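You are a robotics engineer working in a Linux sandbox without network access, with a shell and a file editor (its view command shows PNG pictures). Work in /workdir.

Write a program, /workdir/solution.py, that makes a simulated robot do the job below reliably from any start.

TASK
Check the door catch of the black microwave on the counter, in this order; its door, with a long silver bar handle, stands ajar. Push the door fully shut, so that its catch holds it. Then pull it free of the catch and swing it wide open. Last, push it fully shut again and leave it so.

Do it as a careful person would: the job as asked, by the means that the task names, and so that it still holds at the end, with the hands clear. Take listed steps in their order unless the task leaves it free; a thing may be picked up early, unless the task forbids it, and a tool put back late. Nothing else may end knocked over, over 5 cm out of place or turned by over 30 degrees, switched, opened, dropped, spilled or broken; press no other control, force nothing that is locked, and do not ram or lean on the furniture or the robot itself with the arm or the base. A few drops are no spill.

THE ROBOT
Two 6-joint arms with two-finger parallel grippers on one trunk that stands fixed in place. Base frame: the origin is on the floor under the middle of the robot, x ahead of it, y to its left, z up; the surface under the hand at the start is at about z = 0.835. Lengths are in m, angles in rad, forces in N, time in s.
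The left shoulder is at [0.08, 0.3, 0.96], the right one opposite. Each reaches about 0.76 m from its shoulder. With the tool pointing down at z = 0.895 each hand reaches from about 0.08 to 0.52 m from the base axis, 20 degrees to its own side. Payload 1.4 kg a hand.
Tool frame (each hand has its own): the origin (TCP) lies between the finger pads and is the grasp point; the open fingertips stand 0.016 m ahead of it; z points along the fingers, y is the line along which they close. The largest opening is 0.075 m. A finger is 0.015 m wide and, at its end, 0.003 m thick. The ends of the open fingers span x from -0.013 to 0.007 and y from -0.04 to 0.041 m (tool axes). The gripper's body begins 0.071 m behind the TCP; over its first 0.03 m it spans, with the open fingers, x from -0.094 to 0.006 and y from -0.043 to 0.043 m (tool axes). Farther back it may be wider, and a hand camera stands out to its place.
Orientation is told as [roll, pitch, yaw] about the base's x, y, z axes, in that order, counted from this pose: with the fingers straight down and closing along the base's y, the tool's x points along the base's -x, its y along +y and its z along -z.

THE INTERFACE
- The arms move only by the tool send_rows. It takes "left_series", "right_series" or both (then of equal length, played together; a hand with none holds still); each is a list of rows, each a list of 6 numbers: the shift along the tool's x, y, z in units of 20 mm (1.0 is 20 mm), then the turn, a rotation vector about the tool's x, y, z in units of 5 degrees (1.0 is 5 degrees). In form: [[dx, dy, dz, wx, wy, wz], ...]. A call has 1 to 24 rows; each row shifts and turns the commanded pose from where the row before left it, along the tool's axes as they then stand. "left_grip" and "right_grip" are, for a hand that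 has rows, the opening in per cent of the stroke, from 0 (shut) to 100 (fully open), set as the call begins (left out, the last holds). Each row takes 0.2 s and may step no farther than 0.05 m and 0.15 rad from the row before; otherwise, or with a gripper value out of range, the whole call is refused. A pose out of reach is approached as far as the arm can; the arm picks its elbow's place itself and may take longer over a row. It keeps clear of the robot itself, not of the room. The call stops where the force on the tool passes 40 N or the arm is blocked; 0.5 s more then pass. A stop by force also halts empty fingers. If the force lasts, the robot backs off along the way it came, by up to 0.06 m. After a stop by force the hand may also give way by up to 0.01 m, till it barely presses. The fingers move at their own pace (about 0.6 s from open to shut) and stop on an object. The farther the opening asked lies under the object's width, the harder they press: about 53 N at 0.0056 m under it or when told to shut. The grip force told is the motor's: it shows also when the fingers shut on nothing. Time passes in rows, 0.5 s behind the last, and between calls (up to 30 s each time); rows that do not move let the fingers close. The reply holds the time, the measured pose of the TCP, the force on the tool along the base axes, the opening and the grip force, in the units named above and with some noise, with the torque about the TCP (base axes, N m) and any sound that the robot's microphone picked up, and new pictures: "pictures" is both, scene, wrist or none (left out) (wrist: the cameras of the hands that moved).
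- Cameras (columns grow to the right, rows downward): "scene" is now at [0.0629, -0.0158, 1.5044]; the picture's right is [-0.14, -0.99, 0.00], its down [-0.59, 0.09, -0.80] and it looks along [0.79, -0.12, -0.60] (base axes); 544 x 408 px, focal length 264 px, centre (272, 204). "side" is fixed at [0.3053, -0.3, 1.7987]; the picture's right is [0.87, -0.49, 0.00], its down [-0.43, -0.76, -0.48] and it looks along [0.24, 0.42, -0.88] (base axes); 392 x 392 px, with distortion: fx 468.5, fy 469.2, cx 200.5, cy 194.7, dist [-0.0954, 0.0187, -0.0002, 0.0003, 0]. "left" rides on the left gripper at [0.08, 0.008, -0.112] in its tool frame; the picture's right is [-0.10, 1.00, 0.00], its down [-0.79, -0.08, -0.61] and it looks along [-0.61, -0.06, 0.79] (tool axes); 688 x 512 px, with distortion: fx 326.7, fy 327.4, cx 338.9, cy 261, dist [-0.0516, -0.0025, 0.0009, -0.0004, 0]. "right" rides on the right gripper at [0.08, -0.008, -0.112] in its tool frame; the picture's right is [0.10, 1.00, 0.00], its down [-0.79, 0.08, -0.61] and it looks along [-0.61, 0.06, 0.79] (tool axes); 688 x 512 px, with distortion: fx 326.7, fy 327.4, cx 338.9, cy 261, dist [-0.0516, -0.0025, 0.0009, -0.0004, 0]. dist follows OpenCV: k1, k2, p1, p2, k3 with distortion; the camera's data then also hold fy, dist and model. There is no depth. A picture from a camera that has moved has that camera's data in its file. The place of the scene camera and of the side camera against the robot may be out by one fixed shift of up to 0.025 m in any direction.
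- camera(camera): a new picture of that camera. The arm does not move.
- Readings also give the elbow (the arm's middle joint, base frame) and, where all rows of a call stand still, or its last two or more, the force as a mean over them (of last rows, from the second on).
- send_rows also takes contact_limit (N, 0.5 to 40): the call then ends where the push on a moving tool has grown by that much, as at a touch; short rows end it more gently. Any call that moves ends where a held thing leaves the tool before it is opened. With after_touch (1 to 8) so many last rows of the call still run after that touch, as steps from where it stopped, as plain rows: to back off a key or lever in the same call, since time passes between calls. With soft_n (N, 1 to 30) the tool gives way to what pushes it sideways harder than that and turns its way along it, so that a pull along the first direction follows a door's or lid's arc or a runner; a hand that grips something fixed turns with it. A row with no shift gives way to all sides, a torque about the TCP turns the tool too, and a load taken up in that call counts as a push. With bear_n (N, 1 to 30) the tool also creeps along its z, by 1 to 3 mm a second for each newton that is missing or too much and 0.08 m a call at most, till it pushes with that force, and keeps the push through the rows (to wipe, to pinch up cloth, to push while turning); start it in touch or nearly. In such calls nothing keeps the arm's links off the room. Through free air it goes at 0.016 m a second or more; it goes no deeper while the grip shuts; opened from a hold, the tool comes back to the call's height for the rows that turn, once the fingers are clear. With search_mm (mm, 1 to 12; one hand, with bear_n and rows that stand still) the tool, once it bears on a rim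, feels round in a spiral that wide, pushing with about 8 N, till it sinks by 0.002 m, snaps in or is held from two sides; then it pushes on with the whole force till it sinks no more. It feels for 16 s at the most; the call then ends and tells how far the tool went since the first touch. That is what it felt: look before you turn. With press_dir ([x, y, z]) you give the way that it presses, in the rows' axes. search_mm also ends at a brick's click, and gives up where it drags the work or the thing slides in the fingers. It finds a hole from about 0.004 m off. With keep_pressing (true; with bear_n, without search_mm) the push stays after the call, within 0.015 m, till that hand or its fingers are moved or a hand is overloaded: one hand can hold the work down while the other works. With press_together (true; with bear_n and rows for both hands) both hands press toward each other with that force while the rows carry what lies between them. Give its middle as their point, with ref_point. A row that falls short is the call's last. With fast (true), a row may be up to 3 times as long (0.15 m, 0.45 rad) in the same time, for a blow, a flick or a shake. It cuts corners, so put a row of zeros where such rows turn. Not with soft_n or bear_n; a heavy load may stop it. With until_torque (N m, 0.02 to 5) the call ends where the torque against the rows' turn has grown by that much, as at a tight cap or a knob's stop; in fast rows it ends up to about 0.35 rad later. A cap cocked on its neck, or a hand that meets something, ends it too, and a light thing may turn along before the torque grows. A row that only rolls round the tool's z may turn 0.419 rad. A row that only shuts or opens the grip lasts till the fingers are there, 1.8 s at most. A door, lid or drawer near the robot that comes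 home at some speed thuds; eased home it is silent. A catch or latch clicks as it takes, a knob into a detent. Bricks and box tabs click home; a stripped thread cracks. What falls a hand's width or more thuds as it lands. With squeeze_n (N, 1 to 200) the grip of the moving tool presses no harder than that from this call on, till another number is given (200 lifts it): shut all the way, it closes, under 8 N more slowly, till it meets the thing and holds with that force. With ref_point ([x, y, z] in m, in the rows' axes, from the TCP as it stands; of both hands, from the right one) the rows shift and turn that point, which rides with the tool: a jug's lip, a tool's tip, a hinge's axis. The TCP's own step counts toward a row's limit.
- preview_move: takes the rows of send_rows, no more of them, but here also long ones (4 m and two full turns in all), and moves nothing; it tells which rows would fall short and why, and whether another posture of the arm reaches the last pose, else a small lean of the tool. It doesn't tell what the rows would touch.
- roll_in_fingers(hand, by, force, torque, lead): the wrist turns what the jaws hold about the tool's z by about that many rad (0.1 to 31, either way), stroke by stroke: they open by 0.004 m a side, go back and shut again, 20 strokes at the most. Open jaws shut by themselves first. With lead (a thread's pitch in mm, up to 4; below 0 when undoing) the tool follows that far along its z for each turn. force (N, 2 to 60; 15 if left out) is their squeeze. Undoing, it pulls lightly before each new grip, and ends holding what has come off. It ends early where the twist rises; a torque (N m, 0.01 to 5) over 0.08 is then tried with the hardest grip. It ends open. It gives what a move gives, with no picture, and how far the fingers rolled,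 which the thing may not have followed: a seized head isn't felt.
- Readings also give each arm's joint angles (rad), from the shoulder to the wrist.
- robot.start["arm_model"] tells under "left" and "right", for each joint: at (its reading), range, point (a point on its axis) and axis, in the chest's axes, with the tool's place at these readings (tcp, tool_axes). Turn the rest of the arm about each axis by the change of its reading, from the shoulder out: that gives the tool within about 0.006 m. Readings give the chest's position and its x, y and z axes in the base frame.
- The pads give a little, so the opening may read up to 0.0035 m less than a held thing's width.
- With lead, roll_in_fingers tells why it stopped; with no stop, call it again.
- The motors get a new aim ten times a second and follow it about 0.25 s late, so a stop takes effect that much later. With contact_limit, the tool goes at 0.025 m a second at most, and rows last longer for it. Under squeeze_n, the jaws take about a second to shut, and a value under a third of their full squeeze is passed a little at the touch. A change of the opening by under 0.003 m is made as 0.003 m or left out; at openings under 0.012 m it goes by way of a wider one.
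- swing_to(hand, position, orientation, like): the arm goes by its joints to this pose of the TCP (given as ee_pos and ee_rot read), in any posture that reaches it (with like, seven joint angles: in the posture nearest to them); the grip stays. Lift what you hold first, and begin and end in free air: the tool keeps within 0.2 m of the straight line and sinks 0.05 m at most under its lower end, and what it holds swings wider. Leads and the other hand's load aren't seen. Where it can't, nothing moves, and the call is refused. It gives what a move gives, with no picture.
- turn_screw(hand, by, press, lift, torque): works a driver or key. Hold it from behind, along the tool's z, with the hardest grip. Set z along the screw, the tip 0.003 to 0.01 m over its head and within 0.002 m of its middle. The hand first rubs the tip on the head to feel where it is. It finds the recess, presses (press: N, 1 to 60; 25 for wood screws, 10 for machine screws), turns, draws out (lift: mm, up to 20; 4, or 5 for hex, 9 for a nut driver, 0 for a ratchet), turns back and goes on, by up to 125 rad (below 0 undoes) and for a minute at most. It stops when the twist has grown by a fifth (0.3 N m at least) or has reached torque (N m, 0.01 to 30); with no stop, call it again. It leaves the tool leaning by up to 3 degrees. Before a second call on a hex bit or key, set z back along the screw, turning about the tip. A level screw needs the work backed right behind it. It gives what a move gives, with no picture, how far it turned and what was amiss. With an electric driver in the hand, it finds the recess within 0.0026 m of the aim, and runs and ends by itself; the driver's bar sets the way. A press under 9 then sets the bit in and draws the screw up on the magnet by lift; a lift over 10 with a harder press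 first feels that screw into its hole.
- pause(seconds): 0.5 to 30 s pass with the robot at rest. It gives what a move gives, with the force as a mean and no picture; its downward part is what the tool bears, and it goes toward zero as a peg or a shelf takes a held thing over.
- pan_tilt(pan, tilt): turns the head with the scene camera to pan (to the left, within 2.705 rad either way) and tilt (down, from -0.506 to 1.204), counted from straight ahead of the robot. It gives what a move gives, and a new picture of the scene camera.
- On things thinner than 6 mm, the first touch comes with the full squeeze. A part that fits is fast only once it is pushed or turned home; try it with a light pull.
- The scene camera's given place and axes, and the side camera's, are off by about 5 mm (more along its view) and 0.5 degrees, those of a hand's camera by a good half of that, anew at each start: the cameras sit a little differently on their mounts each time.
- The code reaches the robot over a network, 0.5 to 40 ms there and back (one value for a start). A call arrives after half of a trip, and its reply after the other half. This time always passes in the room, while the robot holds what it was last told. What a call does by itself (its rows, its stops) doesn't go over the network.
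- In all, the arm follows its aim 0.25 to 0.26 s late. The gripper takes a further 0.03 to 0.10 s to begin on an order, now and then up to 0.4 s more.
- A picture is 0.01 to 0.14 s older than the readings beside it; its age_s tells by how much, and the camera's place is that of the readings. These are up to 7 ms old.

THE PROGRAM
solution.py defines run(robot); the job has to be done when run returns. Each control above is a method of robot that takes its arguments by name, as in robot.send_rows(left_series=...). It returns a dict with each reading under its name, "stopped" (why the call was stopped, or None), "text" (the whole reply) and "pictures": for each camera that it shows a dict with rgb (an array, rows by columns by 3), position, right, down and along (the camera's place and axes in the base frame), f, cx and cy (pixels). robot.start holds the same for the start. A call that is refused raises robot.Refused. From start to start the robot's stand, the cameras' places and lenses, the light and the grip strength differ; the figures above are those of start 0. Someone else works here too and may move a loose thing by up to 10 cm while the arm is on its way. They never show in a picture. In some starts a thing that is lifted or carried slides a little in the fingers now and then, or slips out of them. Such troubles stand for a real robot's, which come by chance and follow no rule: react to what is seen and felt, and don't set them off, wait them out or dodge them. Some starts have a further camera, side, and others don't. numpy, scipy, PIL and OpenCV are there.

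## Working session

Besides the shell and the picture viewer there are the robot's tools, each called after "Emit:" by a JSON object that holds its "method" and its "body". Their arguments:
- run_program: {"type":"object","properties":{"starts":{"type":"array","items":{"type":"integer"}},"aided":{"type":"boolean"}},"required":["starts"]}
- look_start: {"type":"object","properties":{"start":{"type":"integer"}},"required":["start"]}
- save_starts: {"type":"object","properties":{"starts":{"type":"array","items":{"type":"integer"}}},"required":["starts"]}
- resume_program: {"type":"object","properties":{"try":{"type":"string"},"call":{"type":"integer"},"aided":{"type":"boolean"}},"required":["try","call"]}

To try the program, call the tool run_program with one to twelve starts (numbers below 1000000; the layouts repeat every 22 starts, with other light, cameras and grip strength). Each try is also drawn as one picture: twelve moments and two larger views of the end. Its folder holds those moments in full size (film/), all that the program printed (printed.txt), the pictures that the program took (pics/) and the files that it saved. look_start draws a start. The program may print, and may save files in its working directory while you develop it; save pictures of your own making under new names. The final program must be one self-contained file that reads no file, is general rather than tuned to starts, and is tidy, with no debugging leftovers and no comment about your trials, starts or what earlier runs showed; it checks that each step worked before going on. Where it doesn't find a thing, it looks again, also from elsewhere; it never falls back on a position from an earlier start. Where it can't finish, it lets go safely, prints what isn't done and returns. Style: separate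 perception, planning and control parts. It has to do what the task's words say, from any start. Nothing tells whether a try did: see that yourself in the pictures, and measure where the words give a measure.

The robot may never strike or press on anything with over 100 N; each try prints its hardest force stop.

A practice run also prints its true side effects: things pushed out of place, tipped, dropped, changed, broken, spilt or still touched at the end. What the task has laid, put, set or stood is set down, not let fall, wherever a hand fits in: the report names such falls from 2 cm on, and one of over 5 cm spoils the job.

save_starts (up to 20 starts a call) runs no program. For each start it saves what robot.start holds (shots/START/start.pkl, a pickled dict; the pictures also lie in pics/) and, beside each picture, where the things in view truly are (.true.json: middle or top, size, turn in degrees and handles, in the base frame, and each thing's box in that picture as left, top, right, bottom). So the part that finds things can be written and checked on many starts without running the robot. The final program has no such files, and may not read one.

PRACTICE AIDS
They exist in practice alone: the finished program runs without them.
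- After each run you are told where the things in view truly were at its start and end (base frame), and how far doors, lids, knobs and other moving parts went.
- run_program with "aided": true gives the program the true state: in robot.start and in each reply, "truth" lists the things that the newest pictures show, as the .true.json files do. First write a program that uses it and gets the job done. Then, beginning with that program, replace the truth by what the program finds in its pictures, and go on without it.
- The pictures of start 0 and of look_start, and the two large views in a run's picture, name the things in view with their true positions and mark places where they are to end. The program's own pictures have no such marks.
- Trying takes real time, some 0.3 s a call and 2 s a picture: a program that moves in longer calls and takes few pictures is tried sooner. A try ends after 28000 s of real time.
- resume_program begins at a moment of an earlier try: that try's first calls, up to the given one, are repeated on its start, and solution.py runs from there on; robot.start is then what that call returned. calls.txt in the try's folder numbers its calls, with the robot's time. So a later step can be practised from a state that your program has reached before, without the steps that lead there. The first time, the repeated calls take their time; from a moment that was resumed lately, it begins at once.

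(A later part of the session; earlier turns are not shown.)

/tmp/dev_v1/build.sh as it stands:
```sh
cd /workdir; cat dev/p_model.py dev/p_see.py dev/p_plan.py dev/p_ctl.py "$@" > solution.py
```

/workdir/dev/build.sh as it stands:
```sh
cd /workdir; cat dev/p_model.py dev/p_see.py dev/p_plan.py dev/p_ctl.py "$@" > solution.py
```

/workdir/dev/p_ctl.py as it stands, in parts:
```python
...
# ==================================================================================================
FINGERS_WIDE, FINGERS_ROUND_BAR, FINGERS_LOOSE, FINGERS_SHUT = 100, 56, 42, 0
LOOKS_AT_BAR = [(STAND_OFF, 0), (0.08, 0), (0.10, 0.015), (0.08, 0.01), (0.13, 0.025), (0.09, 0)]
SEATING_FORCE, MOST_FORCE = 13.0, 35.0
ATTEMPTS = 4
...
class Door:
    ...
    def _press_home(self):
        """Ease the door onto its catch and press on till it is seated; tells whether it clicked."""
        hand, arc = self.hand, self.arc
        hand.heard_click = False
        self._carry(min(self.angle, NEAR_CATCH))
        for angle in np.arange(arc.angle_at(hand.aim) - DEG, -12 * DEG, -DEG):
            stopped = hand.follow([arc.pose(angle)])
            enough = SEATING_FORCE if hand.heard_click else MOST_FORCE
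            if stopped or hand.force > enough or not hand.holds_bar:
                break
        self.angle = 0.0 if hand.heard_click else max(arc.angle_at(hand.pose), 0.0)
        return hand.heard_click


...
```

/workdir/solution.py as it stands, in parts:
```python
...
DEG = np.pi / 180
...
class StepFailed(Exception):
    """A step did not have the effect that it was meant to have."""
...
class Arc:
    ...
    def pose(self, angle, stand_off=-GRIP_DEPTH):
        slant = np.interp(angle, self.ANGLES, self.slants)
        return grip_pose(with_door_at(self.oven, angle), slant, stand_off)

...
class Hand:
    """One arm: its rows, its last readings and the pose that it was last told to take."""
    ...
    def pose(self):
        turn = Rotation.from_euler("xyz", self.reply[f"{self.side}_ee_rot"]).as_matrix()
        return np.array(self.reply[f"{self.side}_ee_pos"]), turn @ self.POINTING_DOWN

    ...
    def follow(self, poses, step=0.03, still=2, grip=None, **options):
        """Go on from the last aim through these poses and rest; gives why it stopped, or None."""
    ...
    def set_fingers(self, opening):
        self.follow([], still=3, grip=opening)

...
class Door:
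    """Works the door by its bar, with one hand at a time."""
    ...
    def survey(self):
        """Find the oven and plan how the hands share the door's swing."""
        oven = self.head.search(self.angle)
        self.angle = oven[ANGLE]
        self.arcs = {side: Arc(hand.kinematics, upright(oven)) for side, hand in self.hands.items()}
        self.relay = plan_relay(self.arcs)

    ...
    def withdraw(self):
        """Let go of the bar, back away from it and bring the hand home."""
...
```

Emit:
{"method": "run_program", "body": {"starts": [15,16,17,18,19,20], "aided": true}}

```text
start 15: the program ran to its end; ended at 196 s after 85 calls; force stops 0; side effects: none; picture: runs/011_start15/film.png
truly, at the start (base frame, m): microwave door middle [0.651, -0.09, 0.991], turned to 25.0 degrees (shut 0.0, open 100.0); microwave timer dial middle [0.514, -0.293, 0.943], turned to -0.0 degrees (shut 0.0, open 300.0); microwave power dial middle [0.514, -0.293, 1.051], turned to 180.0 degrees (shut 0.0, open 180.0); top tool drawer middle [0.491, -0.491, 0.592], slid to 0.0 (shut 0.0, open 0.39)
truly, at the end (base frame, m): microwave door middle [0.696, -0.15, 0.991], turned to -0.0 degrees (shut 0.0, open 100.0); microwave power dial middle [0.514, -0.293, 1.051], turned to 180.0 degrees (shut 0.0, open 180.0); microwave timer dial middle [0.514, -0.293, 0.943], turned to -0.0 degrees (shut 0.0, open 300.0); toaster oven timer dial middle [0.644, -0.378, 1.208], turned to -0.0 degrees (shut 0.0, open 270.0); sandwich press plate middle [0.241, -0.708, 0.921], turned to -0.0 degrees (shut 0.0, open 100.0); sandwich press middle [0.259, -0.725, 0.866], turned -135.0 degrees; toaster oven temperature dial middle [0.644, -0.378, 1.284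], turned to 0.0 degrees (shut 0.0, open 270.0)
truly, parts that move: microwave door turns from 0 (shut) to 100 (open) degrees: 25 at the start, 0 to 95.3 on the way, -0 at the end; microwave timer dial turns from 0 (shut) to 300 (open) degrees: -0 at the start, -0 to -0 on the way, -0 at the end; microwave power dial turns from 0 (shut) to 180 (open) degrees: 180 at the start, 180 to 180 on the way, 180 at the end; top tool drawer slides from 0 (shut) to 390 (open) mm: 0 at the start, 0 to 0 on the way, 0 at the end; toaster oven timer dial turns from 0 (shut) to 270 (open) degrees: -0 at the start, -0 to -0 on the way, -0 at the end; microwave turntable turns from 0 (shut) to 90 (open) degrees: 0 at the start, 0 to 0 on the way, 0 at the end; toaster oven temperature dial turns from 0 (shut) to 270 (open) degrees: 0 at the start, 0 to 0 on the way, 0 at the end; toaster oven door turns from 0 (shut) to 88 (open) degrees: -0 at the start, -0 to -0 on the way, -0 at the end
Done: push the door shut (door at 0.3 degrees).
Done: pull it wide open (door at 94.2 degrees).
Done: push it shut again (door at 0.3 degrees).

start 16: the program ran to its end; ended at 196 s after 84 calls; force stops 0; side effects: none; picture: runs/011_start16/film.png
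truly, at the start (base frame, m): microwave door middle [0.651, -0.09, 0.991], turned to 25.0 degrees (shut 0.0, open 100.0); microwave timer dial middle [0.514, -0.293, 0.943], turned to -0.0 degrees (shut 0.0, open 300.0); microwave power dial middle [0.514, -0.293, 1.051], turned to 180.0 degrees (shut 0.0, open 180.0); top tool drawer middle [0.491, -0.491, 0.592], slid to 0.0 (shut 0.0, open 0.39); sandwich press middle [0.259, -0.725, 0.866], turned -135.0 degrees
truly, at the end (base frame, m): microwave door middle [0.696, -0.15, 0.991], turned to -0.0 degrees (shut 0.0, open 100.0); microwave power dial middle [0.514, -0.293, 1.051], turned to 180.0 degrees (shut 0.0, open 180.0); microwave timer dial middle [0.514, -0.293, 0.943], turned to -0.0 degrees (shut 0.0, open 300.0); toaster oven timer dial middle [0.644, -0.378, 1.208], turned to -0.0 degrees (shut 0.0, open 270.0); sandwich press plate middle [0.241, -0.708, 0.921], turned to -0.0 degrees (shut 0.0, open 100.0); sandwich press middle [0.259, -0.725, 0.866], turned -135.0 degrees
truly, parts that move: microwave door turns from 0 (shut) to 100 (open) degrees: 25 at the start, -0 to 94.7 on the way, -0 at the end; microwave timer dial turns from 0 (shut) to 300 (open) degrees: -0 at the start, -0 to -0 on the way, -0 at the end; microwave power dial turns from 0 (shut) to 180 (open) degrees: 180 at the start, 180 to 180 on the way, 180 at the end; top tool drawer slides from 0 (shut) to 390 (open) mm: 0 at the start, 0 to 0 on the way, 0 at the end; toaster oven timer dial turns from 0 (shut) to 270 (open) degrees: -0 at the start, -0 to -0 on the way, -0 at the end; microwave turntable turns from 0 (shut) to 90 (open) degrees: 0 at the start, 0 to 0 on the way, 0 at the end; toaster oven temperature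 dial turns from 0 (shut) to 270 (open) degrees: 0 at the start, 0 to 0 on the way, 0 at the end; toaster oven door turns from 0 (shut) to 88 (open) degrees: -0 at the start, -0 to -0 on the way, -0 at the end
Done: push the door shut (door at 0.9 degrees).
Done: pull it wide open (door at 94.3 degrees).
Done: push it shut again (door at 0.8 degrees).

start 17: the program ran to its end; ended at 199 s after 85 calls; force stops 0; side effects: none; picture: runs/011_start17/film.png
truly, at the start (base frame, m): microwave door middle [0.651, -0.09, 0.991], turned to 25.0 degrees (shut 0.0, open 100.0); microwave timer dial middle [0.514, -0.293, 0.943], turned to -0.0 degrees (shut 0.0, open 300.0); microwave power dial middle [0.514, -0.293, 1.051], turned to 180.0 degrees (shut 0.0, open 180.0); top tool drawer middle [0.491, -0.491, 0.592], slid to 0.0 (shut 0.0, open 0.39); sandwich press plate middle [0.241, -0.708, 0.921], turned to -0.0 degrees (shut 0.0, open 100.0)
truly, at the end (base frame, m): microwave door middle [0.696, -0.15, 0.991], turned to -0.0 degrees (shut 0.0, open 100.0); microwave power dial middle [0.514, -0.293, 1.051], turned to 180.0 degrees (shut 0.0, open 180.0); microwave timer dial middle [0.514, -0.293, 0.943], turned to -0.0 degrees (shut 0.0, open 300.0); toaster oven timer dial middle [0.644, -0.378, 1.208], turned to -0.0 degrees (shut 0.0, open 270.0); sandwich press plate middle [0.241, -0.708, 0.921], turned to -0.0 degrees (shut 0.0, open 100.0); toaster oven temperature dial middle [0.644, -0.378, 1.284], turned to -0.0 degrees (shut 0.0, open 270.0); sandwich press middle [0.259, -0.725, 0.866], turned -135.0 degrees
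truly, parts that move: microwave door turns from 0 (shut) to 100 (open) degrees: 25 at the start, 0 to 94.9 on the way, -0 at the end; microwave timer dial turns from 0 (shut) to 300 (open) degrees: -0 at the start, -0 to -0 on the way, -0 at the end; microwave power dial turns from 0 (shut) to 180 (open) degrees: 180 at the start, 180 to 180 on the way, 180 at the end; top tool drawer slides from 0 (shut) to 390 (open) mm: 0 at the start, 0 to 0 on the way, 0 at the end; sandwich press plate turns from 0 (shut) to 100 (open) degrees: -0 at the start, -0 to -0 on the way, -0 at the end; toaster oven timer dial turns from 0 (shut) to 270 (open) degrees: -0 at the start, -0 to -0 on the way, -0 at the end; microwave turntable turns from 0 (shut) to 90 (open) degrees: 0 at the start, 0 to 0 on the way, 0 at the end; toaster oven door turns from 0 (shut) to 88 (open) degrees: -0 at the start, -0 to -0 on the way, -0 at the end
Done: push the door shut (door at 0.6 degrees).
Done: pull it wide open (door at 93.8 degrees).
Done: push it shut again (door at 0.7 degrees).

start 18: the program ran to its end; ended at 198 s after 86 calls; force stops 0; side effects: none; picture: runs/011_start18/film.png
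truly, at the start (base frame, m): microwave door middle [0.651, -0.09, 0.991], turned to 25.0 degrees (shut 0.0, open 100.0); microwave timer dial middle [0.514, -0.293, 0.943], turned to -0.0 degrees (shut 0.0, open 300.0); microwave power dial middle [0.514, -0.293, 1.051], turned to 180.0 degrees (shut 0.0, open 180.0); top tool drawer middle [0.491, -0.491, 0.592], slid to 0.0 (shut 0.0, open 0.39); sandwich press plate middle [0.241, -0.708, 0.921], turned to -0.0 degrees (shut 0.0, open 100.0); sandwich press middle [0.259, -0.725, 0.866], turned -135.0 degrees
truly, at the end (base frame, m): microwave door middle [0.696, -0.15, 0.991], turned to -0.0 degrees (shut 0.0, open 100.0); microwave power dial middle [0.514, -0.293, 1.051], turned to 180.0 degrees (shut 0.0, open 180.0); microwave timer dial middle [0.514, -0.293, 0.943], turned to -0.0 degrees (shut 0.0, open 300.0); toaster oven timer dial middle [0.644, -0.378, 1.208], turned to -0.0 degrees (shut 0.0, open 270.0); sandwich press plate middle [0.241, -0.708, 0.921], turned to -0.0 degrees (shut 0.0, open 100.0); toaster oven temperature dial middle [0.644, -0.378, 1.284], turned to 0.0 degrees (shut 0.0, open 270.0); sandwich press middle [0.259, -0.725, 0.866], turned -135.0 degrees
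truly, parts that move: microwave door turns from 0 (shut) to 100 (open) degrees: 25 at the start, -0 to 93.7 on the way, -0 at the end; microwave timer dial turns from 0 (shut) to 300 (open) degrees: -0 at the start, -0 to -0 on the way, -0 at the end; microwave power dial turns from 0 (shut) to 180 (open) degrees: 180 at the start, 180 to 180 on the way, 180 at the end; top tool drawer slides from 0 (shut) to 390 (open) mm: 0 at the start, 0 to 0 on the way, 0 at the end; sandwich press plate turns from 0 (shut) to 100 (open) degrees: -0 at the start, -0 to -0 on the way, -0 at the end; toaster oven timer dial turns from 0 (shut) to 270 (open) degrees: -0 at the start, -0 to -0 on the way, -0 at the end; microwave turntable turns from 0 (shut) to 90 (open) degrees: 0 at the start, 0 to 0 on the way, 0 at the end; toaster oven door turns from 0 (shut) to 88 (open) degrees: -0 at the start, -0 to -0 on the way, -0 at the end
Done: push the door shut (door at 0.5 degrees).
Done: pull it wide open (door at 93.0 degrees).
Done: push it shut again (door at 0.6 degrees).

start 19: the program ran to its end; ended at 196 s after 84 calls; force stops 0; side effects: none; picture: runs/011_start19/film.png
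truly, at the start (base frame, m): microwave door middle [0.651, -0.09, 0.991], turned to 25.0 degrees (shut 0.0, open 100.0); microwave timer dial middle [0.514, -0.293, 0.943], turned to -0.0 degrees (shut 0.0, open 300.0); microwave power dial middle [0.514, -0.293, 1.051], turned to 180.0 degrees (shut 0.0, open 180.0); top tool drawer middle [0.491, -0.491, 0.592], slid to 0.0 (shut 0.0, open 0.39); sandwich press plate middle [0.241, -0.708, 0.921], turned to -0.0 degrees (shut 0.0, open 100.0); sandwich press middle [0.259, -0.725, 0.866], turned -135.0 degrees
truly, at the end (base frame, m): microwave door middle [0.696, -0.15, 0.991], turned to -0.0 degrees (shut 0.0, open 100.0); microwave power dial middle [0.514, -0.293, 1.051], turned to 180.0 degrees (shut 0.0, open 180.0); microwave timer dial middle [0.514, -0.293, 0.943], turned to -0.0 degrees (shut 0.0, open 300.0); toaster oven timer dial middle [0.644, -0.378, 1.208], turned to -0.0 degrees (shut 0.0, open 270.0); sandwich press plate middle [0.241, -0.708, 0.921], turned to -0.0 degrees (shut 0.0, open 100.0); toaster oven temperature dial middle [0.644, -0.378, 1.284], turned to 0.0 degrees (shut 0.0, open 270.0); sandwich press middle [0.259, -0.725, 0.866], turned -135.0 degrees
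truly, parts that move: microwave door turns from 0 (shut) to 100 (open) degrees: 25 at the start, -0 to 95 on the way, -0 at the end; microwave timer dial turns from 0 (shut) to 300 (open) degrees: -0 at the start, -0 to -0 on the way, -0 at the end; microwave power dial turns from 0 (shut) to 180 (open) degrees: 180 at the start, 180 to 180 on the way, 180 at the end; top tool drawer slides from 0 (shut) to 390 (open) mm: 0 at the start, 0 to 0 on the way, 0 at the end; sandwich press plate turns from 0 (shut) to 100 (open) degrees: -0 at the start, -0 to -0 on the way, -0 at the end; toaster oven timer dial turns from 0 (shut) to 270 (open) degrees: -0 at the start, -0 to -0 on the way, -0 at the end; microwave turntable turns from 0 (shut) to 90 (open) degrees: 0 at the start, 0 to 0 on the way, 0 at the end; toaster oven door turns from 0 (shut) to 88 (open) degrees: -0 at the start, -0 to -0 on the way, -0 at the end
Done: push the door shut (door at 1.1 degrees).
Done: pull it wide open (door at 93.4 degrees).
Done: push it shut again (door at 1.2 degrees).

start 20: the program ran to its end; ended at 195 s after 86 calls; force stops 0; side effects: none; picture: runs/011_start20/film.png
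truly, at the start (base frame, m): microwave door middle [0.651, -0.09, 0.991], turned to 25.0 degrees (shut 0.0, open 100.0); microwave timer dial middle [0.514, -0.293, 0.943], turned to -0.0 degrees (shut 0.0, open 300.0); microwave power dial middle [0.514, -0.293, 1.051], turned to 180.0 degrees (shut 0.0, open 180.0); top tool drawer middle [0.491, -0.491, 0.592], slid to 0.0 (shut 0.0, open 0.39); sandwich press plate middle [0.241, -0.708, 0.921], turned to -0.0 degrees (shut 0.0, open 100.0); sandwich press middle [0.259, -0.725, 0.866], turned -135.0 degrees
truly, at the end (base frame, m): microwave door middle [0.696, -0.15, 0.991], turned to -0.0 degrees (shut 0.0, open 100.0); microwave power dial middle [0.514, -0.293, 1.051], turned to 180.0 degrees (shut 0.0, open 180.0); microwave timer dial middle [0.514, -0.293, 0.943], turned to -0.0 degrees (shut 0.0, open 300.0); toaster oven timer dial middle [0.644, -0.378, 1.208], turned to -0.0 degrees (shut 0.0, open 270.0); sandwich press plate middle [0.241, -0.708, 0.921], turned to -0.0 degrees (shut 0.0, open 100.0); sandwich press middle [0.259, -0.725, 0.866], turned -135.0 degrees; toaster oven temperature dial middle [0.644, -0.378, 1.284], turned to 0.0 degrees (shut 0.0, open 270.0)
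truly, parts that move: microwave door turns from 0 (shut) to 100 (open) degrees: 25 at the start, -0 to 94 on the way, -0 at the end; microwave timer dial turns from 0 (shut) to 300 (open) degrees: -0 at the start, -0 to -0 on the way, -0 at the end; microwave power dial turns from 0 (shut) to 180 (open) degrees: 180 at the start, 180 to 180 on the way, 180 at the end; top tool drawer slides from 0 (shut) to 390 (open) mm: 0 at the start, 0 to 0 on the way, 0 at the end; sandwich press plate turns from 0 (shut) to 100 (open) degrees: -0 at the start, -0 to -0 on the way, -0 at the end; toaster oven timer dial turns from 0 (shut) to 270 (open) degrees: -0 at the start, -0 to -0 on the way, -0 at the end; microwave turntable turns from 0 (shut) to 90 (open) degrees: 0 at the start, 0 to 0 on the way, 0 at the end; toaster oven door turns from 0 (shut) to 88 (open) degrees: -0 at the start, -0 to -0 on the way, -0 at the end
Done: push the door shut (door at 0.5 degrees).
Done: pull it wide open (door at 92.7 degrees).
Done: push it shut again (door at 0.6 degrees).
```

```bash
cd /workdir && python dev/stats.py 011 | cut -c1-210; python - <<'E'
import pickle
ids={tuple(float(v) for v in pickle.load(open(f'shots/{n}/start.pkl','rb'))['pictures']['scene']['position']):k for n,k in zip((22,23,24,25,26,28),range(15,21))}
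assert len(ids)==6
open('dev/p_fault.py','w').write('''

# ---- practice fault injection (not part of the final program)
_IDS=%r
_run2=run
def run(robot):
    n=_IDS[min(_IDS,key=lambda f:np.linalg.norm(np.array(f)-robot.start['pictures']['scene']['position']))]; print('fault',n)
    C={}
    def nth(k): C[k]=C.get(k,0)+1; return C[k]
    lu,ca,ph=Door._line_up,Door._carry,Door._press_home
    def line_up(self):
        lu(self); k=nth('lu'); R=self.hand.pose[1]
        if n==15 and k==1: self.arc.oven[:2]-=0.035*R[:2,2]
        if n==15 and k==4: self.arc.oven[:2]+=0.022*R[:2,1]
        if n==16 and k==2: self.arc.oven[:2]+=0.022*R[:2,1]
    def slip(self,at,goal):
        ca(self,at); self.hand.follow([self.hand.pose]); self.hand.set_fingers(30); p,R=self.hand.aim
        self.hand.follow([(p-0.035*R[:,2],R)],step=.01); self.hand.set_fingers(0); self.angle=goal
        raise StepFailed('injected slip')
    def carry(self,goal,**k):
        if n==17 and goal>90*DEG and nth('c')==1: slip(self,60*DEG,goal)
        if n==19 and self.angle>85*DEG and nth('c')==1: slip(self,88*DEG,88*DEG)
        if n==20 and k and nth('c')==1: slip(self,self.angle,goal)
        ca(self,goal,**k)
    def press(self):
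        if n==18 and nth('p')==1: ca(self,1.5*DEG); self.angle=0.0; return False
        c=ph(self); return c and n!=18
    Door._line_up,Door._carry,Door._press_home=line_up,carry,press
    if n==18: Hand.heard_click=property(lambda s:False,lambda s,v:None)
    if n==19:
        robot.start['head pan, tilt']=[1.6,0.6]
        Door.recover=lambda self:(self.withdraw(),self.survey())
    _run2(robot)
'''%ids)
E
sh dev/build.sh dev/p_dbg.py dev/p_fault.py && python -m py_compile solution.py && tail -3 solution.py
```

```text
011_start15 none 0 looks 8 find[0.68 0.63 0.77 0.31] read[0.63 0.56 0.57 0.  ] sigh[0.65 0.7  0.34 0.72]
    F _appro 5 _line_ 4 _take_ 5 _carry 8 _press 16 _let_g 9 withdr 4 err 9 w 0.0102 0.0109 [('pr', 16), ('pr', 12)] [(-1, -16), (0, -14), (0, -9), (-4, -12), (0, -16)] []
011_start16 none 0 looks 8 find[0.69 0.59 0.79 0.49] read[0.58 0.55 0.54 0.  ] sigh[0.62 0.62 0.32 0.56]
    F _appro 5 _line_ 4 _take_ 4 _carry 7 _press 15 _let_g 7 withdr 5 err 10 w 0.0102 0.0115 [('pr', 13), ('pr', 15)] [(-4, -17), (-4, -14), (-4, -13), (-5, -14), (-2, -17)] []
011_start17 none 0 looks 8 find[0.57 0.42 0.75 0.  ] read[0.55 0.41 0.56 0.  ] sigh[0.67 0.69 0.35 0.58]
    F _appro 5 _line_ 5 _take_ 7 _carry 11 _press 16 _let_g 9 withdr 5 err 10 w 0.0096 0.0104 [('pr', 15), ('pr', 16)] [(-2, -12), (0, -10), (8, 3), (6, -7), (-3, -10)] []
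011_start18 none 0 looks 8 find[0.61 0.49 0.7  0.  ] read[0.55 0.46 0.57 0.  ] sigh[0.59 0.6  0.36 0.6 ]
    F _appro 5 _line_ 5 _take_ 7 _carry 8 _press 17 _let_g 9 withdr 4 err 10 w 0.0102 0.0111 [('pr', 13), ('pr', 13)] [(-2, 5), (0, 4), (-5, -11), (-7, -14), (-2, 2)] []
011_start19 none 0 looks 8 find[0.61 0.57 0.68 0.37] read[0.57 0.52 0.4  0.  ] sigh[0.66 0.66 0.37 0.59]
    F _appro 5 _line_ 4 _take_ 6 _carry 8 _press 16 _let_g 8 withdr 5 err 9 w 0.0101 0.0123 [('pr', 16), ('pr', 15)] [(-2, 9), (1, 11), (5, -4), (3, -8), (-4, 9)] []
011_start20 none 0 looks 8 find[0.7  0.64 0.81 0.55] read[0.58 0.47 0.58 0.  ] sigh[0.62 0.61 0.32 0.57]
    F _appro 5 _line_ 4 _take_ 7 _carry 10 _press 18 _let_g 9 withdr 7 err 9 w 0.0098 0.0118 [('pr', 11), ('pr', 13)] [(-2, -5), (2, 3), (4, -8), (1, -19), (0, -4)] []
        robot.start['head pan, tilt']=[1.6,0.6]
        Door.recover=lambda self:(self.withdraw(),self.survey())
    _run2(robot)
```

Emit:
{"method": "run_program", "body": {"starts": [22,23,24,25,26,28], "aided": true}}

```text
start 22: the program ran to its end; ended at 259 s after 111 calls; force stops 0; side effects: none; picture: runs/012_start22/film.png
truly, at the start (base frame, m): microwave door middle [0.686, -0.055, 0.991], turned to 25.0 degrees (shut 0.0, open 100.0); microwave timer dial middle [0.549, -0.257, 0.943], turned to -0.0 degrees (shut 0.0, open 300.0); microwave power dial middle [0.549, -0.257, 1.051], turned to 180.0 degrees (shut 0.0, open 180.0); sandwich press plate middle [0.276, -0.672, 0.921], turned to -0.0 degrees (shut 0.0, open 100.0); sandwich press middle [0.294, -0.69, 0.866], turned -135.0 degrees; top tool drawer middle [0.527, -0.456, 0.592], slid to 0.0 (shut 0.0, open 0.39)
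truly, at the end (base frame, m): microwave door middle [0.731, -0.114, 0.991], turned to 0.0 degrees (shut 0.0, open 100.0); microwave power dial middle [0.549, -0.257, 1.051], turned to 180.0 degrees (shut 0.0, open 180.0); microwave timer dial middle [0.549, -0.257, 0.943], turned to -0.0 degrees (shut 0.0, open 300.0); sandwich press plate middle [0.276, -0.672, 0.921], turned to -0.0 degrees (shut 0.0, open 100.0); sandwich press middle [0.294, -0.69, 0.866], turned -135.0 degrees; toaster oven timer dial middle [0.68, -0.342, 1.208], turned to -0.0 degrees (shut 0.0, open 270.0)
truly, parts that move: microwave door turns from 0 (shut) to 100 (open) degrees: 25 at the start, -0 to 93.2 on the way, 0 at the end; microwave timer dial turns from 0 (shut) to 300 (open) degrees: -0 at the start, -0 to -0 on the way, -0 at the end; microwave power dial turns from 0 (shut) to 180 (open) degrees: 180 at the start, 180 to 180 on the way, 180 at the end; sandwich press plate turns from 0 (shut) to 100 (open) degrees: -0 at the start, -0 to -0 on the way, -0 at the end; top tool drawer slides from 0 (shut) to 390 (open) mm: 0 at the start, 0 to 0 on the way, 0 at the end; toaster oven timer dial turns from 0 (shut) to 270 (open) degrees: -0 at the start, -0 to -0 on the way, -0 at the end; microwave turntable turns from 0 (shut) to 90 (open) degrees: 0 at the start, 0 to 0 on the way, 0 at the end; toaster oven door turns from 0 (shut) to 88 (open) degrees: -0 at the start, -0 to -0 on the way, -0 at the end
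fault 15
Trying again: the right hand missed the bar.
Done: push the door shut (door at 0.7 degrees).
Trying again: the left hand missed the bar.
Done: pull it wide open (door at 92.6 degrees).
Done: push it shut again (door at 0.6 degrees).

start 23: the program ran to its end; ended at 218 s after 96 calls; force stops 0; side effects: none; picture: runs/012_start23/film.png
truly, at the start (base frame, m): microwave door middle [0.686, -0.126, 0.991], turned to 25.0 degrees (shut 0.0, open 100.0); microwave timer dial middle [0.549, -0.328, 0.943], turned to -0.0 degrees (shut 0.0, open 300.0); microwave power dial middle [0.549, -0.328, 1.051], turned to 180.0 degrees (shut 0.0, open 180.0); top tool drawer middle [0.527, -0.527, 0.592], slid to 0.0 (shut 0.0, open 0.39); sandwich press plate middle [0.276, -0.743, 0.921], turned to -0.0 degrees (shut 0.0, open 100.0)
truly, at the end (base frame, m): microwave door middle [0.731, -0.185, 0.991], turned to -0.0 degrees (shut 0.0, open 100.0); microwave power dial middle [0.549, -0.328, 1.051], turned to 180.0 degrees (shut 0.0, open 180.0); microwave timer dial middle [0.549, -0.328, 0.943], turned to -0.0 degrees (shut 0.0, open 300.0); toaster oven timer dial middle [0.68, -0.413, 1.208], turned to -0.0 degrees (shut 0.0, open 270.0)
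truly, parts that move: microwave door turns from 0 (shut) to 100 (open) degrees: 25 at the start, -0 to 95 on the way, -0 at the end; microwave timer dial turns from 0 (shut) to 300 (open) degrees: -0 at the start, -0 to -0 on the way, -0 at the end; microwave power dial turns from 0 (shut) to 180 (open) degrees: 180 at the start, 180 to 180 on the way, 180 at the end; top tool drawer slides from 0 (shut) to 390 (open) mm: 0 at the start, 0 to 0 on the way, 0 at the end; sandwich press plate turns from 0 (shut) to 100 (open) degrees: -0 at the start, -0 to -0 on the way, -0 at the end; toaster oven timer dial turns from 0 (shut) to 270 (open) degrees: -0 at the start, -0 to -0 on the way, -0 at the end; microwave turntable turns from 0 (shut) to 90 (open) degrees: 0 at the start, 0 to 0 on the way, 0 at the end; toaster oven door turns from 0 (shut) to 88 (open) degrees: -0 at the start, -0 to -0 on the way, -0 at the end
fault 16
Done: push the door shut (door at 0.6 degrees).
Trying again: the right hand missed the bar.
Done: pull it wide open (door at 94.5 degrees).
Done: push it shut again (door at 0.5 degrees).

start 24: the program ran to its end; ended at 232 s after 102 calls; force stops 0; side effects: none; picture: runs/012_start24/film.png
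truly, at the start (base frame, m): microwave door middle [0.651, -0.09, 0.991], turned to 25.0 degrees (shut 0.0, open 100.0); microwave timer dial middle [0.514, -0.293, 0.943], turned to -0.0 degrees (shut 0.0, open 300.0); microwave power dial middle [0.514, -0.293, 1.051], turned to 180.0 degrees (shut 0.0, open 180.0); top tool drawer middle [0.491, -0.491, 0.592], slid to 0.0 (shut 0.0, open 0.39)
truly, at the end (base frame, m): microwave door middle [0.696, -0.15, 0.991], turned to -0.0 degrees (shut 0.0, open 100.0); microwave power dial middle [0.514, -0.293, 1.051], turned to 180.0 degrees (shut 0.0, open 180.0); microwave timer dial middle [0.514, -0.293, 0.943], turned to -0.0 degrees (shut 0.0, open 300.0); toaster oven timer dial middle [0.644, -0.378, 1.208], turned to -0.0 degrees (shut 0.0, open 270.0); sandwich press plate middle [0.241, -0.708, 0.921], turned to -0.0 degrees (shut 0.0, open 100.0); toaster oven temperature dial middle [0.644, -0.378, 1.284], turned to 0.0 degrees (shut 0.0, open 270.0); sandwich press middle [0.259, -0.725, 0.866], turned -135.0 degrees
truly, parts that move: microwave door turns from 0 (shut) to 100 (open) degrees: 25 at the start, 0 to 93.2 on the way, -0 at the end; microwave timer dial turns from 0 (shut) to 300 (open) degrees: -0 at the start, -0 to -0 on the way, -0 at the end; microwave power dial turns from 0 (shut) to 180 (open) degrees: 180 at the start, 180 to 180 on the way, 180 at the end; top tool drawer slides from 0 (shut) to 390 (open) mm: 0 at the start, 0 to 0 on the way, 0 at the end; toaster oven timer dial turns from 0 (shut) to 270 (open) degrees: -0 at the start, -0 to -0 on the way, -0 at the end; microwave turntable turns from 0 (shut) to 90 (open) degrees: 0 at the start, 0 to 0 on the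 way, 0 at the end; toaster oven door turns from 0 (shut) to 88 (open) degrees: -0 at the start, -0 to -0 on the way, -0 at the end; toaster oven temperature dial turns from 0 (shut) to 270 (open) degrees: 0 at the start, 0 to 0 on the way, 0 at the end
fault 17
Done: push the door shut (door at 0.5 degrees).
Trying again: injected slip.
Done: pull it wide open (door at 92.7 degrees).
Done: push it shut again (door at 0.5 degrees).

start 25: the program ran to its end; ended at 239 s after 108 calls; force stops 2, the hardest at 50 N; side effects: none; picture: runs/012_start25/film.png
truly, at the start (base frame, m): microwave door middle [0.686, -0.055, 0.991], turned to 25.0 degrees (shut 0.0, open 100.0); microwave timer dial middle [0.549, -0.257, 0.943], turned to -0.0 degrees (shut 0.0, open 300.0); microwave power dial middle [0.549, -0.257, 1.051], turned to 180.0 degrees (shut 0.0, open 180.0); sandwich press middle [0.294, -0.69, 0.866], turned -135.0 degrees; top tool drawer middle [0.527, -0.456, 0.592], slid to 0.0 (shut 0.0, open 0.39)
truly, at the end (base frame, m): microwave door middle [0.731, -0.114, 0.991], turned to 0.0 degrees (shut 0.0, open 100.0); microwave power dial middle [0.549, -0.257, 1.051], turned to 180.0 degrees (shut 0.0, open 180.0); microwave timer dial middle [0.549, -0.257, 0.943], turned to -0.0 degrees (shut 0.0, open 300.0); sandwich press plate middle [0.276, -0.672, 0.921], turned to -0.0 degrees (shut 0.0, open 100.0); sandwich press middle [0.294, -0.69, 0.866], turned -135.0 degrees; toaster oven timer dial middle [0.68, -0.342, 1.208], turned to -0.0 degrees (shut 0.0, open 270.0)
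truly, parts that move: microwave door turns from 0 (shut) to 100 (open) degrees: 25 at the start, -0 to 94.5 on the way, 0 at the end; microwave timer dial turns from 0 (shut) to 300 (open) degrees: -0 at the start, -0 to -0 on the way, -0 at the end; microwave power dial turns from 0 (shut) to 180 (open) degrees: 180 at the start, 180 to 180 on the way, 180 at the end; top tool drawer slides from 0 (shut) to 390 (open) mm: 0 at the start, 0 to 0 on the way, 0 at the end; sandwich press plate turns from 0 (shut) to 100 (open) degrees: -0 at the start, -0 to -0 on the way, -0 at the end; toaster oven timer dial turns from 0 (shut) to 270 (open) degrees: -0 at the start, -0 to -0 on the way, -0 at the end; microwave turntable turns from 0 (shut) to 90 (open) degrees: 0 at the start, 0 to 0 on the way, 0 at the end; toaster oven door turns from 0 (shut) to 88 (open) degrees: -0 at the start, -0 to -0 on the way, -0 at the end
fault 18
Trying again: the catch does not hold the door.
Done: push the door shut (door at 0.6 degrees).
Done: pull it wide open (door at 94.3 degrees).
Done: push it shut again (door at 0.7 degrees).

start 26: the program ran to its end; ended at 262 s after 106 calls; force stops 0; side effects: none; picture: runs/012_start26/film.png
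truly, at the start (base frame, m): microwave door middle [0.686, -0.126, 0.991], turned to 25.0 degrees (shut 0.0, open 100.0); microwave timer dial middle [0.549, -0.328, 0.943], turned to -0.0 degrees (shut 0.0, open 300.0); microwave power dial middle [0.549, -0.328, 1.051], turned to 180.0 degrees (shut 0.0, open 180.0); top tool drawer middle [0.527, -0.527, 0.592], slid to 0.0 (shut 0.0, open 0.39)
truly, at the end (base frame, m): microwave door middle [0.731, -0.185, 0.991], turned to -0.0 degrees (shut 0.0, open 100.0); microwave power dial middle [0.549, -0.328, 1.051], turned to 180.0 degrees (shut 0.0, open 180.0); microwave timer dial middle [0.549, -0.328, 0.943], turned to -0.0 degrees (shut 0.0, open 300.0); toaster oven timer dial middle [0.68, -0.413, 1.208], turned to -0.0 degrees (shut 0.0, open 270.0)
truly, parts that move: microwave door turns from 0 (shut) to 100 (open) degrees: 25 at the start, 0 to 94.4 on the way, -0 at the end; microwave timer dial turns from 0 (shut) to 300 (open) degrees: -0 at the start, -0 to -0 on the way, -0 at the end; microwave power dial turns from 0 (shut) to 180 (open) degrees: 180 at the start, 180 to 180 on the way, 180 at the end; top tool drawer slides from 0 (shut) to 390 (open) mm: 0 at the start, 0 to 0 on the way, 0 at the end; sandwich press plate turns from 0 (shut) to 100 (open) degrees: -0 at the start, -0 to -0 on the way, -0 at the end; toaster oven timer dial turns from 0 (shut) to 270 (open) degrees: -0 at the start, -0 to -0 on the way, -0 at the end; microwave turntable turns from 0 (shut) to 90 (open) degrees: 0 at the start, 0 to 0 on the way, 0 at the end; toaster oven door turns from 0 (shut) to 88 (open) degrees: -0 at the start, -0 to -0 on the way, -0 at the end
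fault 19
Done: push the door shut (door at 0.0 degrees).
Done: pull it wide open (door at 93.4 degrees).
Trying again: injected slip.
Done: push it shut again (door at 0.7 degrees).

start 28: the program ran to its end; ended at 233 s after 104 calls; force stops 0; side effects: none; picture: runs/012_start28/film.png
truly, at the start (base frame, m): microwave door middle [0.686, -0.055, 0.991], turned to 25.0 degrees (shut 0.0, open 100.0); microwave timer dial middle [0.549, -0.257, 0.943], turned to -0.0 degrees (shut 0.0, open 300.0); microwave power dial middle [0.549, -0.257, 1.051], turned to 180.0 degrees (shut 0.0, open 180.0); sandwich press middle [0.294, -0.69, 0.866], turned -135.0 degrees; top tool drawer middle [0.527, -0.456, 0.592], slid to 0.0 (shut 0.0, open 0.39)
truly, at the end (base frame, m): microwave door middle [0.731, -0.114, 0.991], turned to -0.0 degrees (shut 0.0, open 100.0); microwave power dial middle [0.549, -0.257, 1.051], turned to 180.0 degrees (shut 0.0, open 180.0); microwave timer dial middle [0.549, -0.257, 0.943], turned to -0.0 degrees (shut 0.0, open 300.0); sandwich press plate middle [0.276, -0.672, 0.921], turned to -0.0 degrees (shut 0.0, open 100.0); sandwich press middle [0.294, -0.69, 0.866], turned -135.0 degrees; toaster oven timer dial middle [0.68, -0.342, 1.208], turned to -0.0 degrees (shut 0.0, open 270.0)
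truly, parts that move: microwave door turns from 0 (shut) to 100 (open) degrees: 25 at the start, 0 to 94.7 on the way, -0 at the end; microwave timer dial turns from 0 (shut) to 300 (open) degrees: -0 at the start, -0 to -0 on the way, -0 at the end; microwave power dial turns from 0 (shut) to 180 (open) degrees: 180 at the start, 180 to 180 on the way, 180 at the end; top tool drawer slides from 0 (shut) to 390 (open) mm: 0 at the start, 0 to 0 on the way, 0 at the end; sandwich press plate turns from 0 (shut) to 100 (open) degrees: -0 at the start, -0 to -0 on the way, -0 at the end; toaster oven timer dial turns from 0 (shut) to 270 (open) degrees: -0 at the start, -0 to -0 on the way, -0 at the end; microwave turntable turns from 0 (shut) to 90 (open) degrees: 0 at the start, 0 to 0 on the way, 0 at the end; toaster oven temperature dial turns from 0 (shut) to 270 (open) degrees: 0 at the start, 0 to 0 on the way, 0 at the end
fault 20
Done: push the door shut (door at 1.0 degrees).
Trying again: injected slip.
Done: pull it wide open (door at 94.6 degrees).
Done: push it shut again (door at 0.9 degrees).
```

```bash
cd /workdir && grep -A3 "_press_home" runs/012_start25/trace.txt | head -22 | cut -c1-230; grep -B1 "read_door" runs/012_start25/trace.txt | head -5; echo; grep -B1 "read_door\|find_oven" runs/012_start26/trace.txt | grep -v '^--' | cut -c1-150; echo; grep -B3 -A4 "_take_bar/set_fingers right.* w 0.00[0-5]" runs/012_start23/trace.txt | cut -c1-200
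```

```text
79.4 _press_home right err [-5.1  7.4 -0.5] F [-11.9, -0.3, 1.0] w 0.0109   door 1.8 bar yz [-0.7 -6.4]
80.5 _press_home right err [-5.5  8.1 -0.6] F [-12.6, -0.1, 0.9] w 0.0109   door 0.9 bar yz [-1.1 -6.4]
81.7 _press_home right err [-6.3  8.8 -0.7] F [-15.4, -0.5, 0.0] w 0.0109 click  door 0.1 bar yz [-1.6 -7.1]
82.8 _press_home right err [-9.1 11.8 -0.9] F [-17.4, 2.5, -0.6] w 0.0109   door -0.0 bar yz [-0.4 -7.1]
83.9 _press_home right err [-12.3  15.3  -1.1] F [-22.4, 4.0, 1.9] w 0.0109   door -0.0 bar yz [ 0.1 -7.8]
85.0 _press_home right err [-15.6  18.9  -1.3] F [-27.3, 5.5, 2.1] w 0.0109   door -0.0 bar yz [ 0.5 -8.2]
86.2 _press_home right err [-18.7  22.5  -1.3] F [-32.0, 4.0, 4.0] w 0.0109   door -0.0 bar yz [ 1.  -8.9]
87.0 _press_home right err [0. 0. 0.] F [-0.4, 0.8, 2.4] w 0.0109  stopped in row 2 (right hand): the force on the tool passed its limit at 50 N (the readings are from after the stop); the commanded pose is now the measured one do
88.2 _let_go right err [0.  0.8 0.1] F [-1.8, 0.4, 2.2] w 0.0109   door 0.0 bar yz [-1.2 -6.3]
89.5 _let_go/set_fingers right err [ 0.6 -1.  -0.5] F [-2.8, -0.5, 0.6] w 0.0317   door 0.0 bar yz [ 0.5 -7.2]
92.6 withdraw/travel right err [ 4.3 -0.4 -5.5] F [2.8, 2.0, -0.5] w 0.0317   door 0.0 bar yz [ -0.  108.5]
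--
217.7 _press_home right err [-0.2  2.8 -1.8] F [-7.3, -1.7, -0.6] w 0.0104   door 3.8 bar yz [-1.5 -9.7]
218.8 _press_home right err [ 0.1  2.2 -1.6] F [-7.3, -3.8, 0.2] w 0.0104   door 2.6 bar yz [-2.3 -9.2]
219.9 _press_home right err [-2.   4.7 -1.8] F [-8.9, -2.7, 0.1] w 0.0104   door 2.3 bar yz [-1.4 -9.7]
221.1 _press_home right err [-3.9  7.5 -2.2] F [-10.7, -0.9, 0.3] w 0.0104   door 2.0 bar yz [ -2. -10.]
222.2 _press_home right err [-5.8  9.8 -2.2] F [-13.8, 0.1, 0.7] w 0.0104   door 1.6 bar yz [ -1.2 -10.9]
223.3 _press_home right err [-5.   8.1 -2. ] F [-12.7, -0.6, 0.2] w 0.0104 click  door 0.3 bar yz [ -1.  -10.4]
224.5 _press_home right err [-7.3 10.8 -2.1] F [-16.8, 2.0, 0.8] w 0.0104   door -0.0 bar yz [ -0.6 -10.9]
225.6 _press_home right err [-10.6  14.4  -2.7] F [-22.6, 3.0, 0.2] w 0.0104   door -0.0 bar yz [ -0.3 -11.5]
226.7 _press_home right err [-14.   17.9  -2.8] F [-25.8, 4.4, 1.4] w 0.0104   door -0.0 bar yz [  0.2 -12. ]
227.9 _press_home right err [-17.   21.9  -2.6] F [-32.0, 3.5, 2.0] w 0.0104   door -0.0 bar yz [  0.4 -12.8]
   fit [ 838.6   28.6  831.3 -134.5    0.1   -0.     3. ] share 0.70 door 0.73 body 0.62 bar 0.92
   read_door_angle 3.04
   fit [ 838.6   28.6  831.3 -134.5    0.1   -0.     3.1] share 0.68 door 0.72 body 0.61 bar 0.86
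   read_door_angle 3.06
   fit [ 838.6   28.6  831.3 -134.5    0.1   -0.     3. ] share 0.73 door 0.77 body 0.64 bar 0.92

   fit [ 60.6 955.8 835.3 -47.3  -0.4   0.    2.1] share 0.42 door 0.43 body 0.40 bar 0.55
   find_oven None
   fit [ 842.   -69.9  830.3 -134.9   -0.4   -0.3   25.2] share 0.68 door 0.60 body 0.82 bar 0.32
   find_oven [ 530.3 -140.9  985.4]
   fit [ 843.   -71.5  829.3 -135.4   -0.4   -0.8   24.5] share 0.70 door 0.67 body 0.76 bar 0.63
   find_oven [ 530.2 -143.8  981.6]
   fit [ 843.1  -71.5  829.3 -135.4   -0.4   -0.8    0. ] share 0.73 door 0.79 body 0.59 bar 0.94
   read_door_angle 0.0
   fit [ 843.1  -71.5  829.3 -135.4   -0.4   -0.8   22.4] share 0.66 door 0.62 body 0.72 bar 0.34
   read_door_angle 22.38
   fit [ 843.   -71.5  829.3 -135.4   -0.4   -0.8   93.4] share 0.63 door 0.51 body 0.75 bar 0.00
   read_door_angle 93.44
   fit [ 839.2  -68.9  829.7 -134.5   -0.1   -0.1   89.5] share 0.64 door 0.49 body 0.82 bar 0.05
   find_oven [637.2 178.9 984.9]
   fit [ 843.2  -68.8  831.2 -135.    -0.1   -0.2   89.2] share 0.69 door 0.58 body 0.83 bar 0.52
   find_oven [642.2 179.8 986.3]
   fit [ 843.2  -68.8  831.2 -135.    -0.1   -0.2   21.9] share 0.68 door 0.61 body 0.79 bar 0.27
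   read_door_angle 21.9
   fit [ 843.2  -68.8  831.2 -135.    -0.1   -0.2   21.9] share 0.71 door 0.66 body 0.81 bar 0.53
   read_door_angle 21.91
   fit [ 843.3  -68.8  831.2 -135.    -0.1   -0.2    0.7] share 0.77 door 0.81 body 0.68 bar 0.79
   read_door_angle 0.67
```

```bash
cd /workdir && sed -i 's/SEATING_FORCE, MOST_FORCE = 13.0, 35.0/SEATING_FORCE, MOST_FORCE = 13.0, 30.0/; s/stopped = hand.follow(\[arc.pose(angle)\])/stopped = hand.follow([arc.pose(angle)], step=0.003)/' dev/p_ctl.py && python - <<'E'
p='/workdir/dev/p_ctl.py'; s=open(p).read()
s=s.replace('''FINGERS_WIDE, FINGERS_ROUND_BAR, FINGERS_LOOSE, FINGERS_SHUT = 100, 56, 42, 0
LOOKS_AT_BAR =''','''FINGERS_WIDE, FINGERS_ROUND_BAR, FINGERS_LOOSE, FINGERS_SHUT = 100, 56, 42, 0  # per cent open
# Places for the wrist camera's looks: how far the hand stands off the bar, and how far it rises.
LOOKS_AT_BAR =''')
open(p,'w').write(s)
E
sh dev/build.sh && python -m py_compile solution.py && wc -l solution.py && awk 'length>101' solution.py; grep -n -i "truth\|pickle\|open(\|imwrite\|debug\|trial" solution.py; python - <<'E'
import ast,collections
t=ast.parse(open('/workdir/solution.py').read()); c=collections.Counter(); defs=set()
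for n in ast.walk(t):
    if isinstance(n,ast.Name): (c.update([n.id]) if isinstance(n.ctx,ast.Load) else defs.add(n.id))
    if isinstance(n,ast.Attribute): (c.update([n.attr]) if isinstance(n.ctx,ast.Load) else defs.add(n.attr))
    if isinstance(n,(ast.FunctionDef,ast.ClassDef)): defs.add(n.name)
    if isinstance(n,ast.alias): defs.add(n.asname or n.name)
print('unused:',[d for d in defs if not c[d]])
E
sed -n '/^# Control/,/^class Head/p' solution.py; grep -n -B3 -A1 "^# ====" solution.py | grep -v "====" | head -40
```

```text
728 solution.py
    """The level tool pose at the bar; slant turns the hand from the door's front to its free edge."""
    """Poses from one pose to another, on a straight line bent round the circle that the door sweeps."""
594:    def pull_wide_open(self):
unused: ['_', 'run', '__init__']
# Control
# ==================================================================================================
FINGERS_WIDE, FINGERS_ROUND_BAR, FINGERS_LOOSE, FINGERS_SHUT = 100, 56, 42, 0  # per cent open
# Places for the wrist camera's looks: how far the hand stands off the bar, and how far it rises.
LOOKS_AT_BAR = [(STAND_OFF, 0), (0.08, 0), (0.10, 0.015), (0.08, 0.01), (0.13, 0.025), (0.09, 0)]
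SEATING_FORCE, MOST_FORCE = 13.0, 30.0
ATTEMPTS = 4


class Hand:
    """One arm: its rows, its last readings and the pose that it was last told to take."""

    POINTING_DOWN = np.diag([-1.0, 1.0, -1.0])

    def __init__(self, robot, side):
        self.robot, self.side, self.reply = robot, side, robot.start
        self.kinematics = Kinematics(robot.start, side)
        place, axes = self.aim = self.pose
        self.home = (np.array([*place[:2], COUNTER_Z + GRIP_POINT[2]]), axes)
        self.heard_click = False

    @property
    def pose(self):
        turn = Rotation.from_euler("xyz", self.reply[f"{self.side}_ee_rot"]).as_matrix()
        return np.array(self.reply[f"{self.side}_ee_pos"]), turn @ self.POINTING_DOWN

    @property
    def force(self):
        return np.linalg.norm(self.reply[f"{self.side}_ft_force"][:2])

    @property
    def holds_bar(self):
        return BAR_RADIUS < self.reply[f"{self.side}_grip_width"] < 3 * BAR_RADIUS

    def follow(self, poses, step=0.03, still=2, grip=None, **options):
        """Go on from the last aim through these poses and rest; gives why it stopped, or None."""
        rows = []
        for pose in poses:
            for place, axes in poses_between(self.aim, pose, step):
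                shift = (place - self.aim[0]) @ self.aim[1]
                turn = Rotation.from_matrix(self.aim[1].T @ axes).as_rotvec()
                rows.append(np.concatenate([shift / 0.02, turn / (5 * DEG)]).tolist())
                self.aim = (place, axes)
        rows += [[0.0] * 6] * still
        if grip is not None:
            options[f"{self.side}_grip"] = grip
        for first in range(0, len(rows), 24):
            options[f"{self.side}_series"] = rows[first:first + 24]
            self.reply = self.robot.send_rows(**options)
            self.heard_click |= "click" in str(self.reply.get("heard"))
            if self.reply["stopped"]:
                self.aim = self.pose
                return self.reply["stopped"]
        return None

    def travel(self, poses, **options):
        """Move through free air, from the measured pose: the robot may have changed its own aim."""
        self.aim = self.pose
        stopped = self.follow(poses, **options)
        if np.linalg.norm(self.pose[0] - poses[-1][0]) > 0.03:
            raise StepFailed(f"the {self.side} hand fell short ({stopped or 'no stop was told'})")

    def set_fingers(self, opening):
        self.follow([], still=3, grip=opening)

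    def picture(self):
        return self.robot.camera(camera=self.side)["pictures"][self.side]


class Head:
23-    return (angle + np.pi) % (2 * np.pi) - np.pi
24-
25-
27-# The oven's shape
29-# Oven axes: the origin is at the foot of the hinge, x runs along the shut door to its free edge,
--
91-    return np.linalg.norm(bar_middle(oven) - bar_middle(other))
92-
93-
95-# Perception
97-class View:
--
309-    return np.concatenate([oven[:2] + shift[:2], oven[2:]])
310-
311-
313-# Planning
315-GRIP_POINT = BAR_MIDDLE + [0, 0, 0.014]  # above the middle, to keep the wrist camera off the counter
--
449-            for share in np.arange(1, count + 1) / count]
450-
451-
453-# Control
455-FINGERS_WIDE, FINGERS_ROUND_BAR, FINGERS_LOOSE, FINGERS_SHUT = 100, 56, 42, 0  # per cent open
```

```bash
cd /workdir && sed -i "s/The level tool pose at the bar; slant turns the hand from the door's front to its free edge\./The level tool pose at the bar; slant turns the hand from the door's front to its edge./; s/Poses from one pose to another, on a straight line bent round the circle that the door sweeps\./The way between two poses: a straight line, bent round the circle that the door sweeps./" dev/p_plan.py && sh dev/build.sh && python -m py_compile solution.py && awk 'length>101' solution.py; md5sum solution.py
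```

```text
b7d692ccc61aad20739ad9491f655242  solution.py
```

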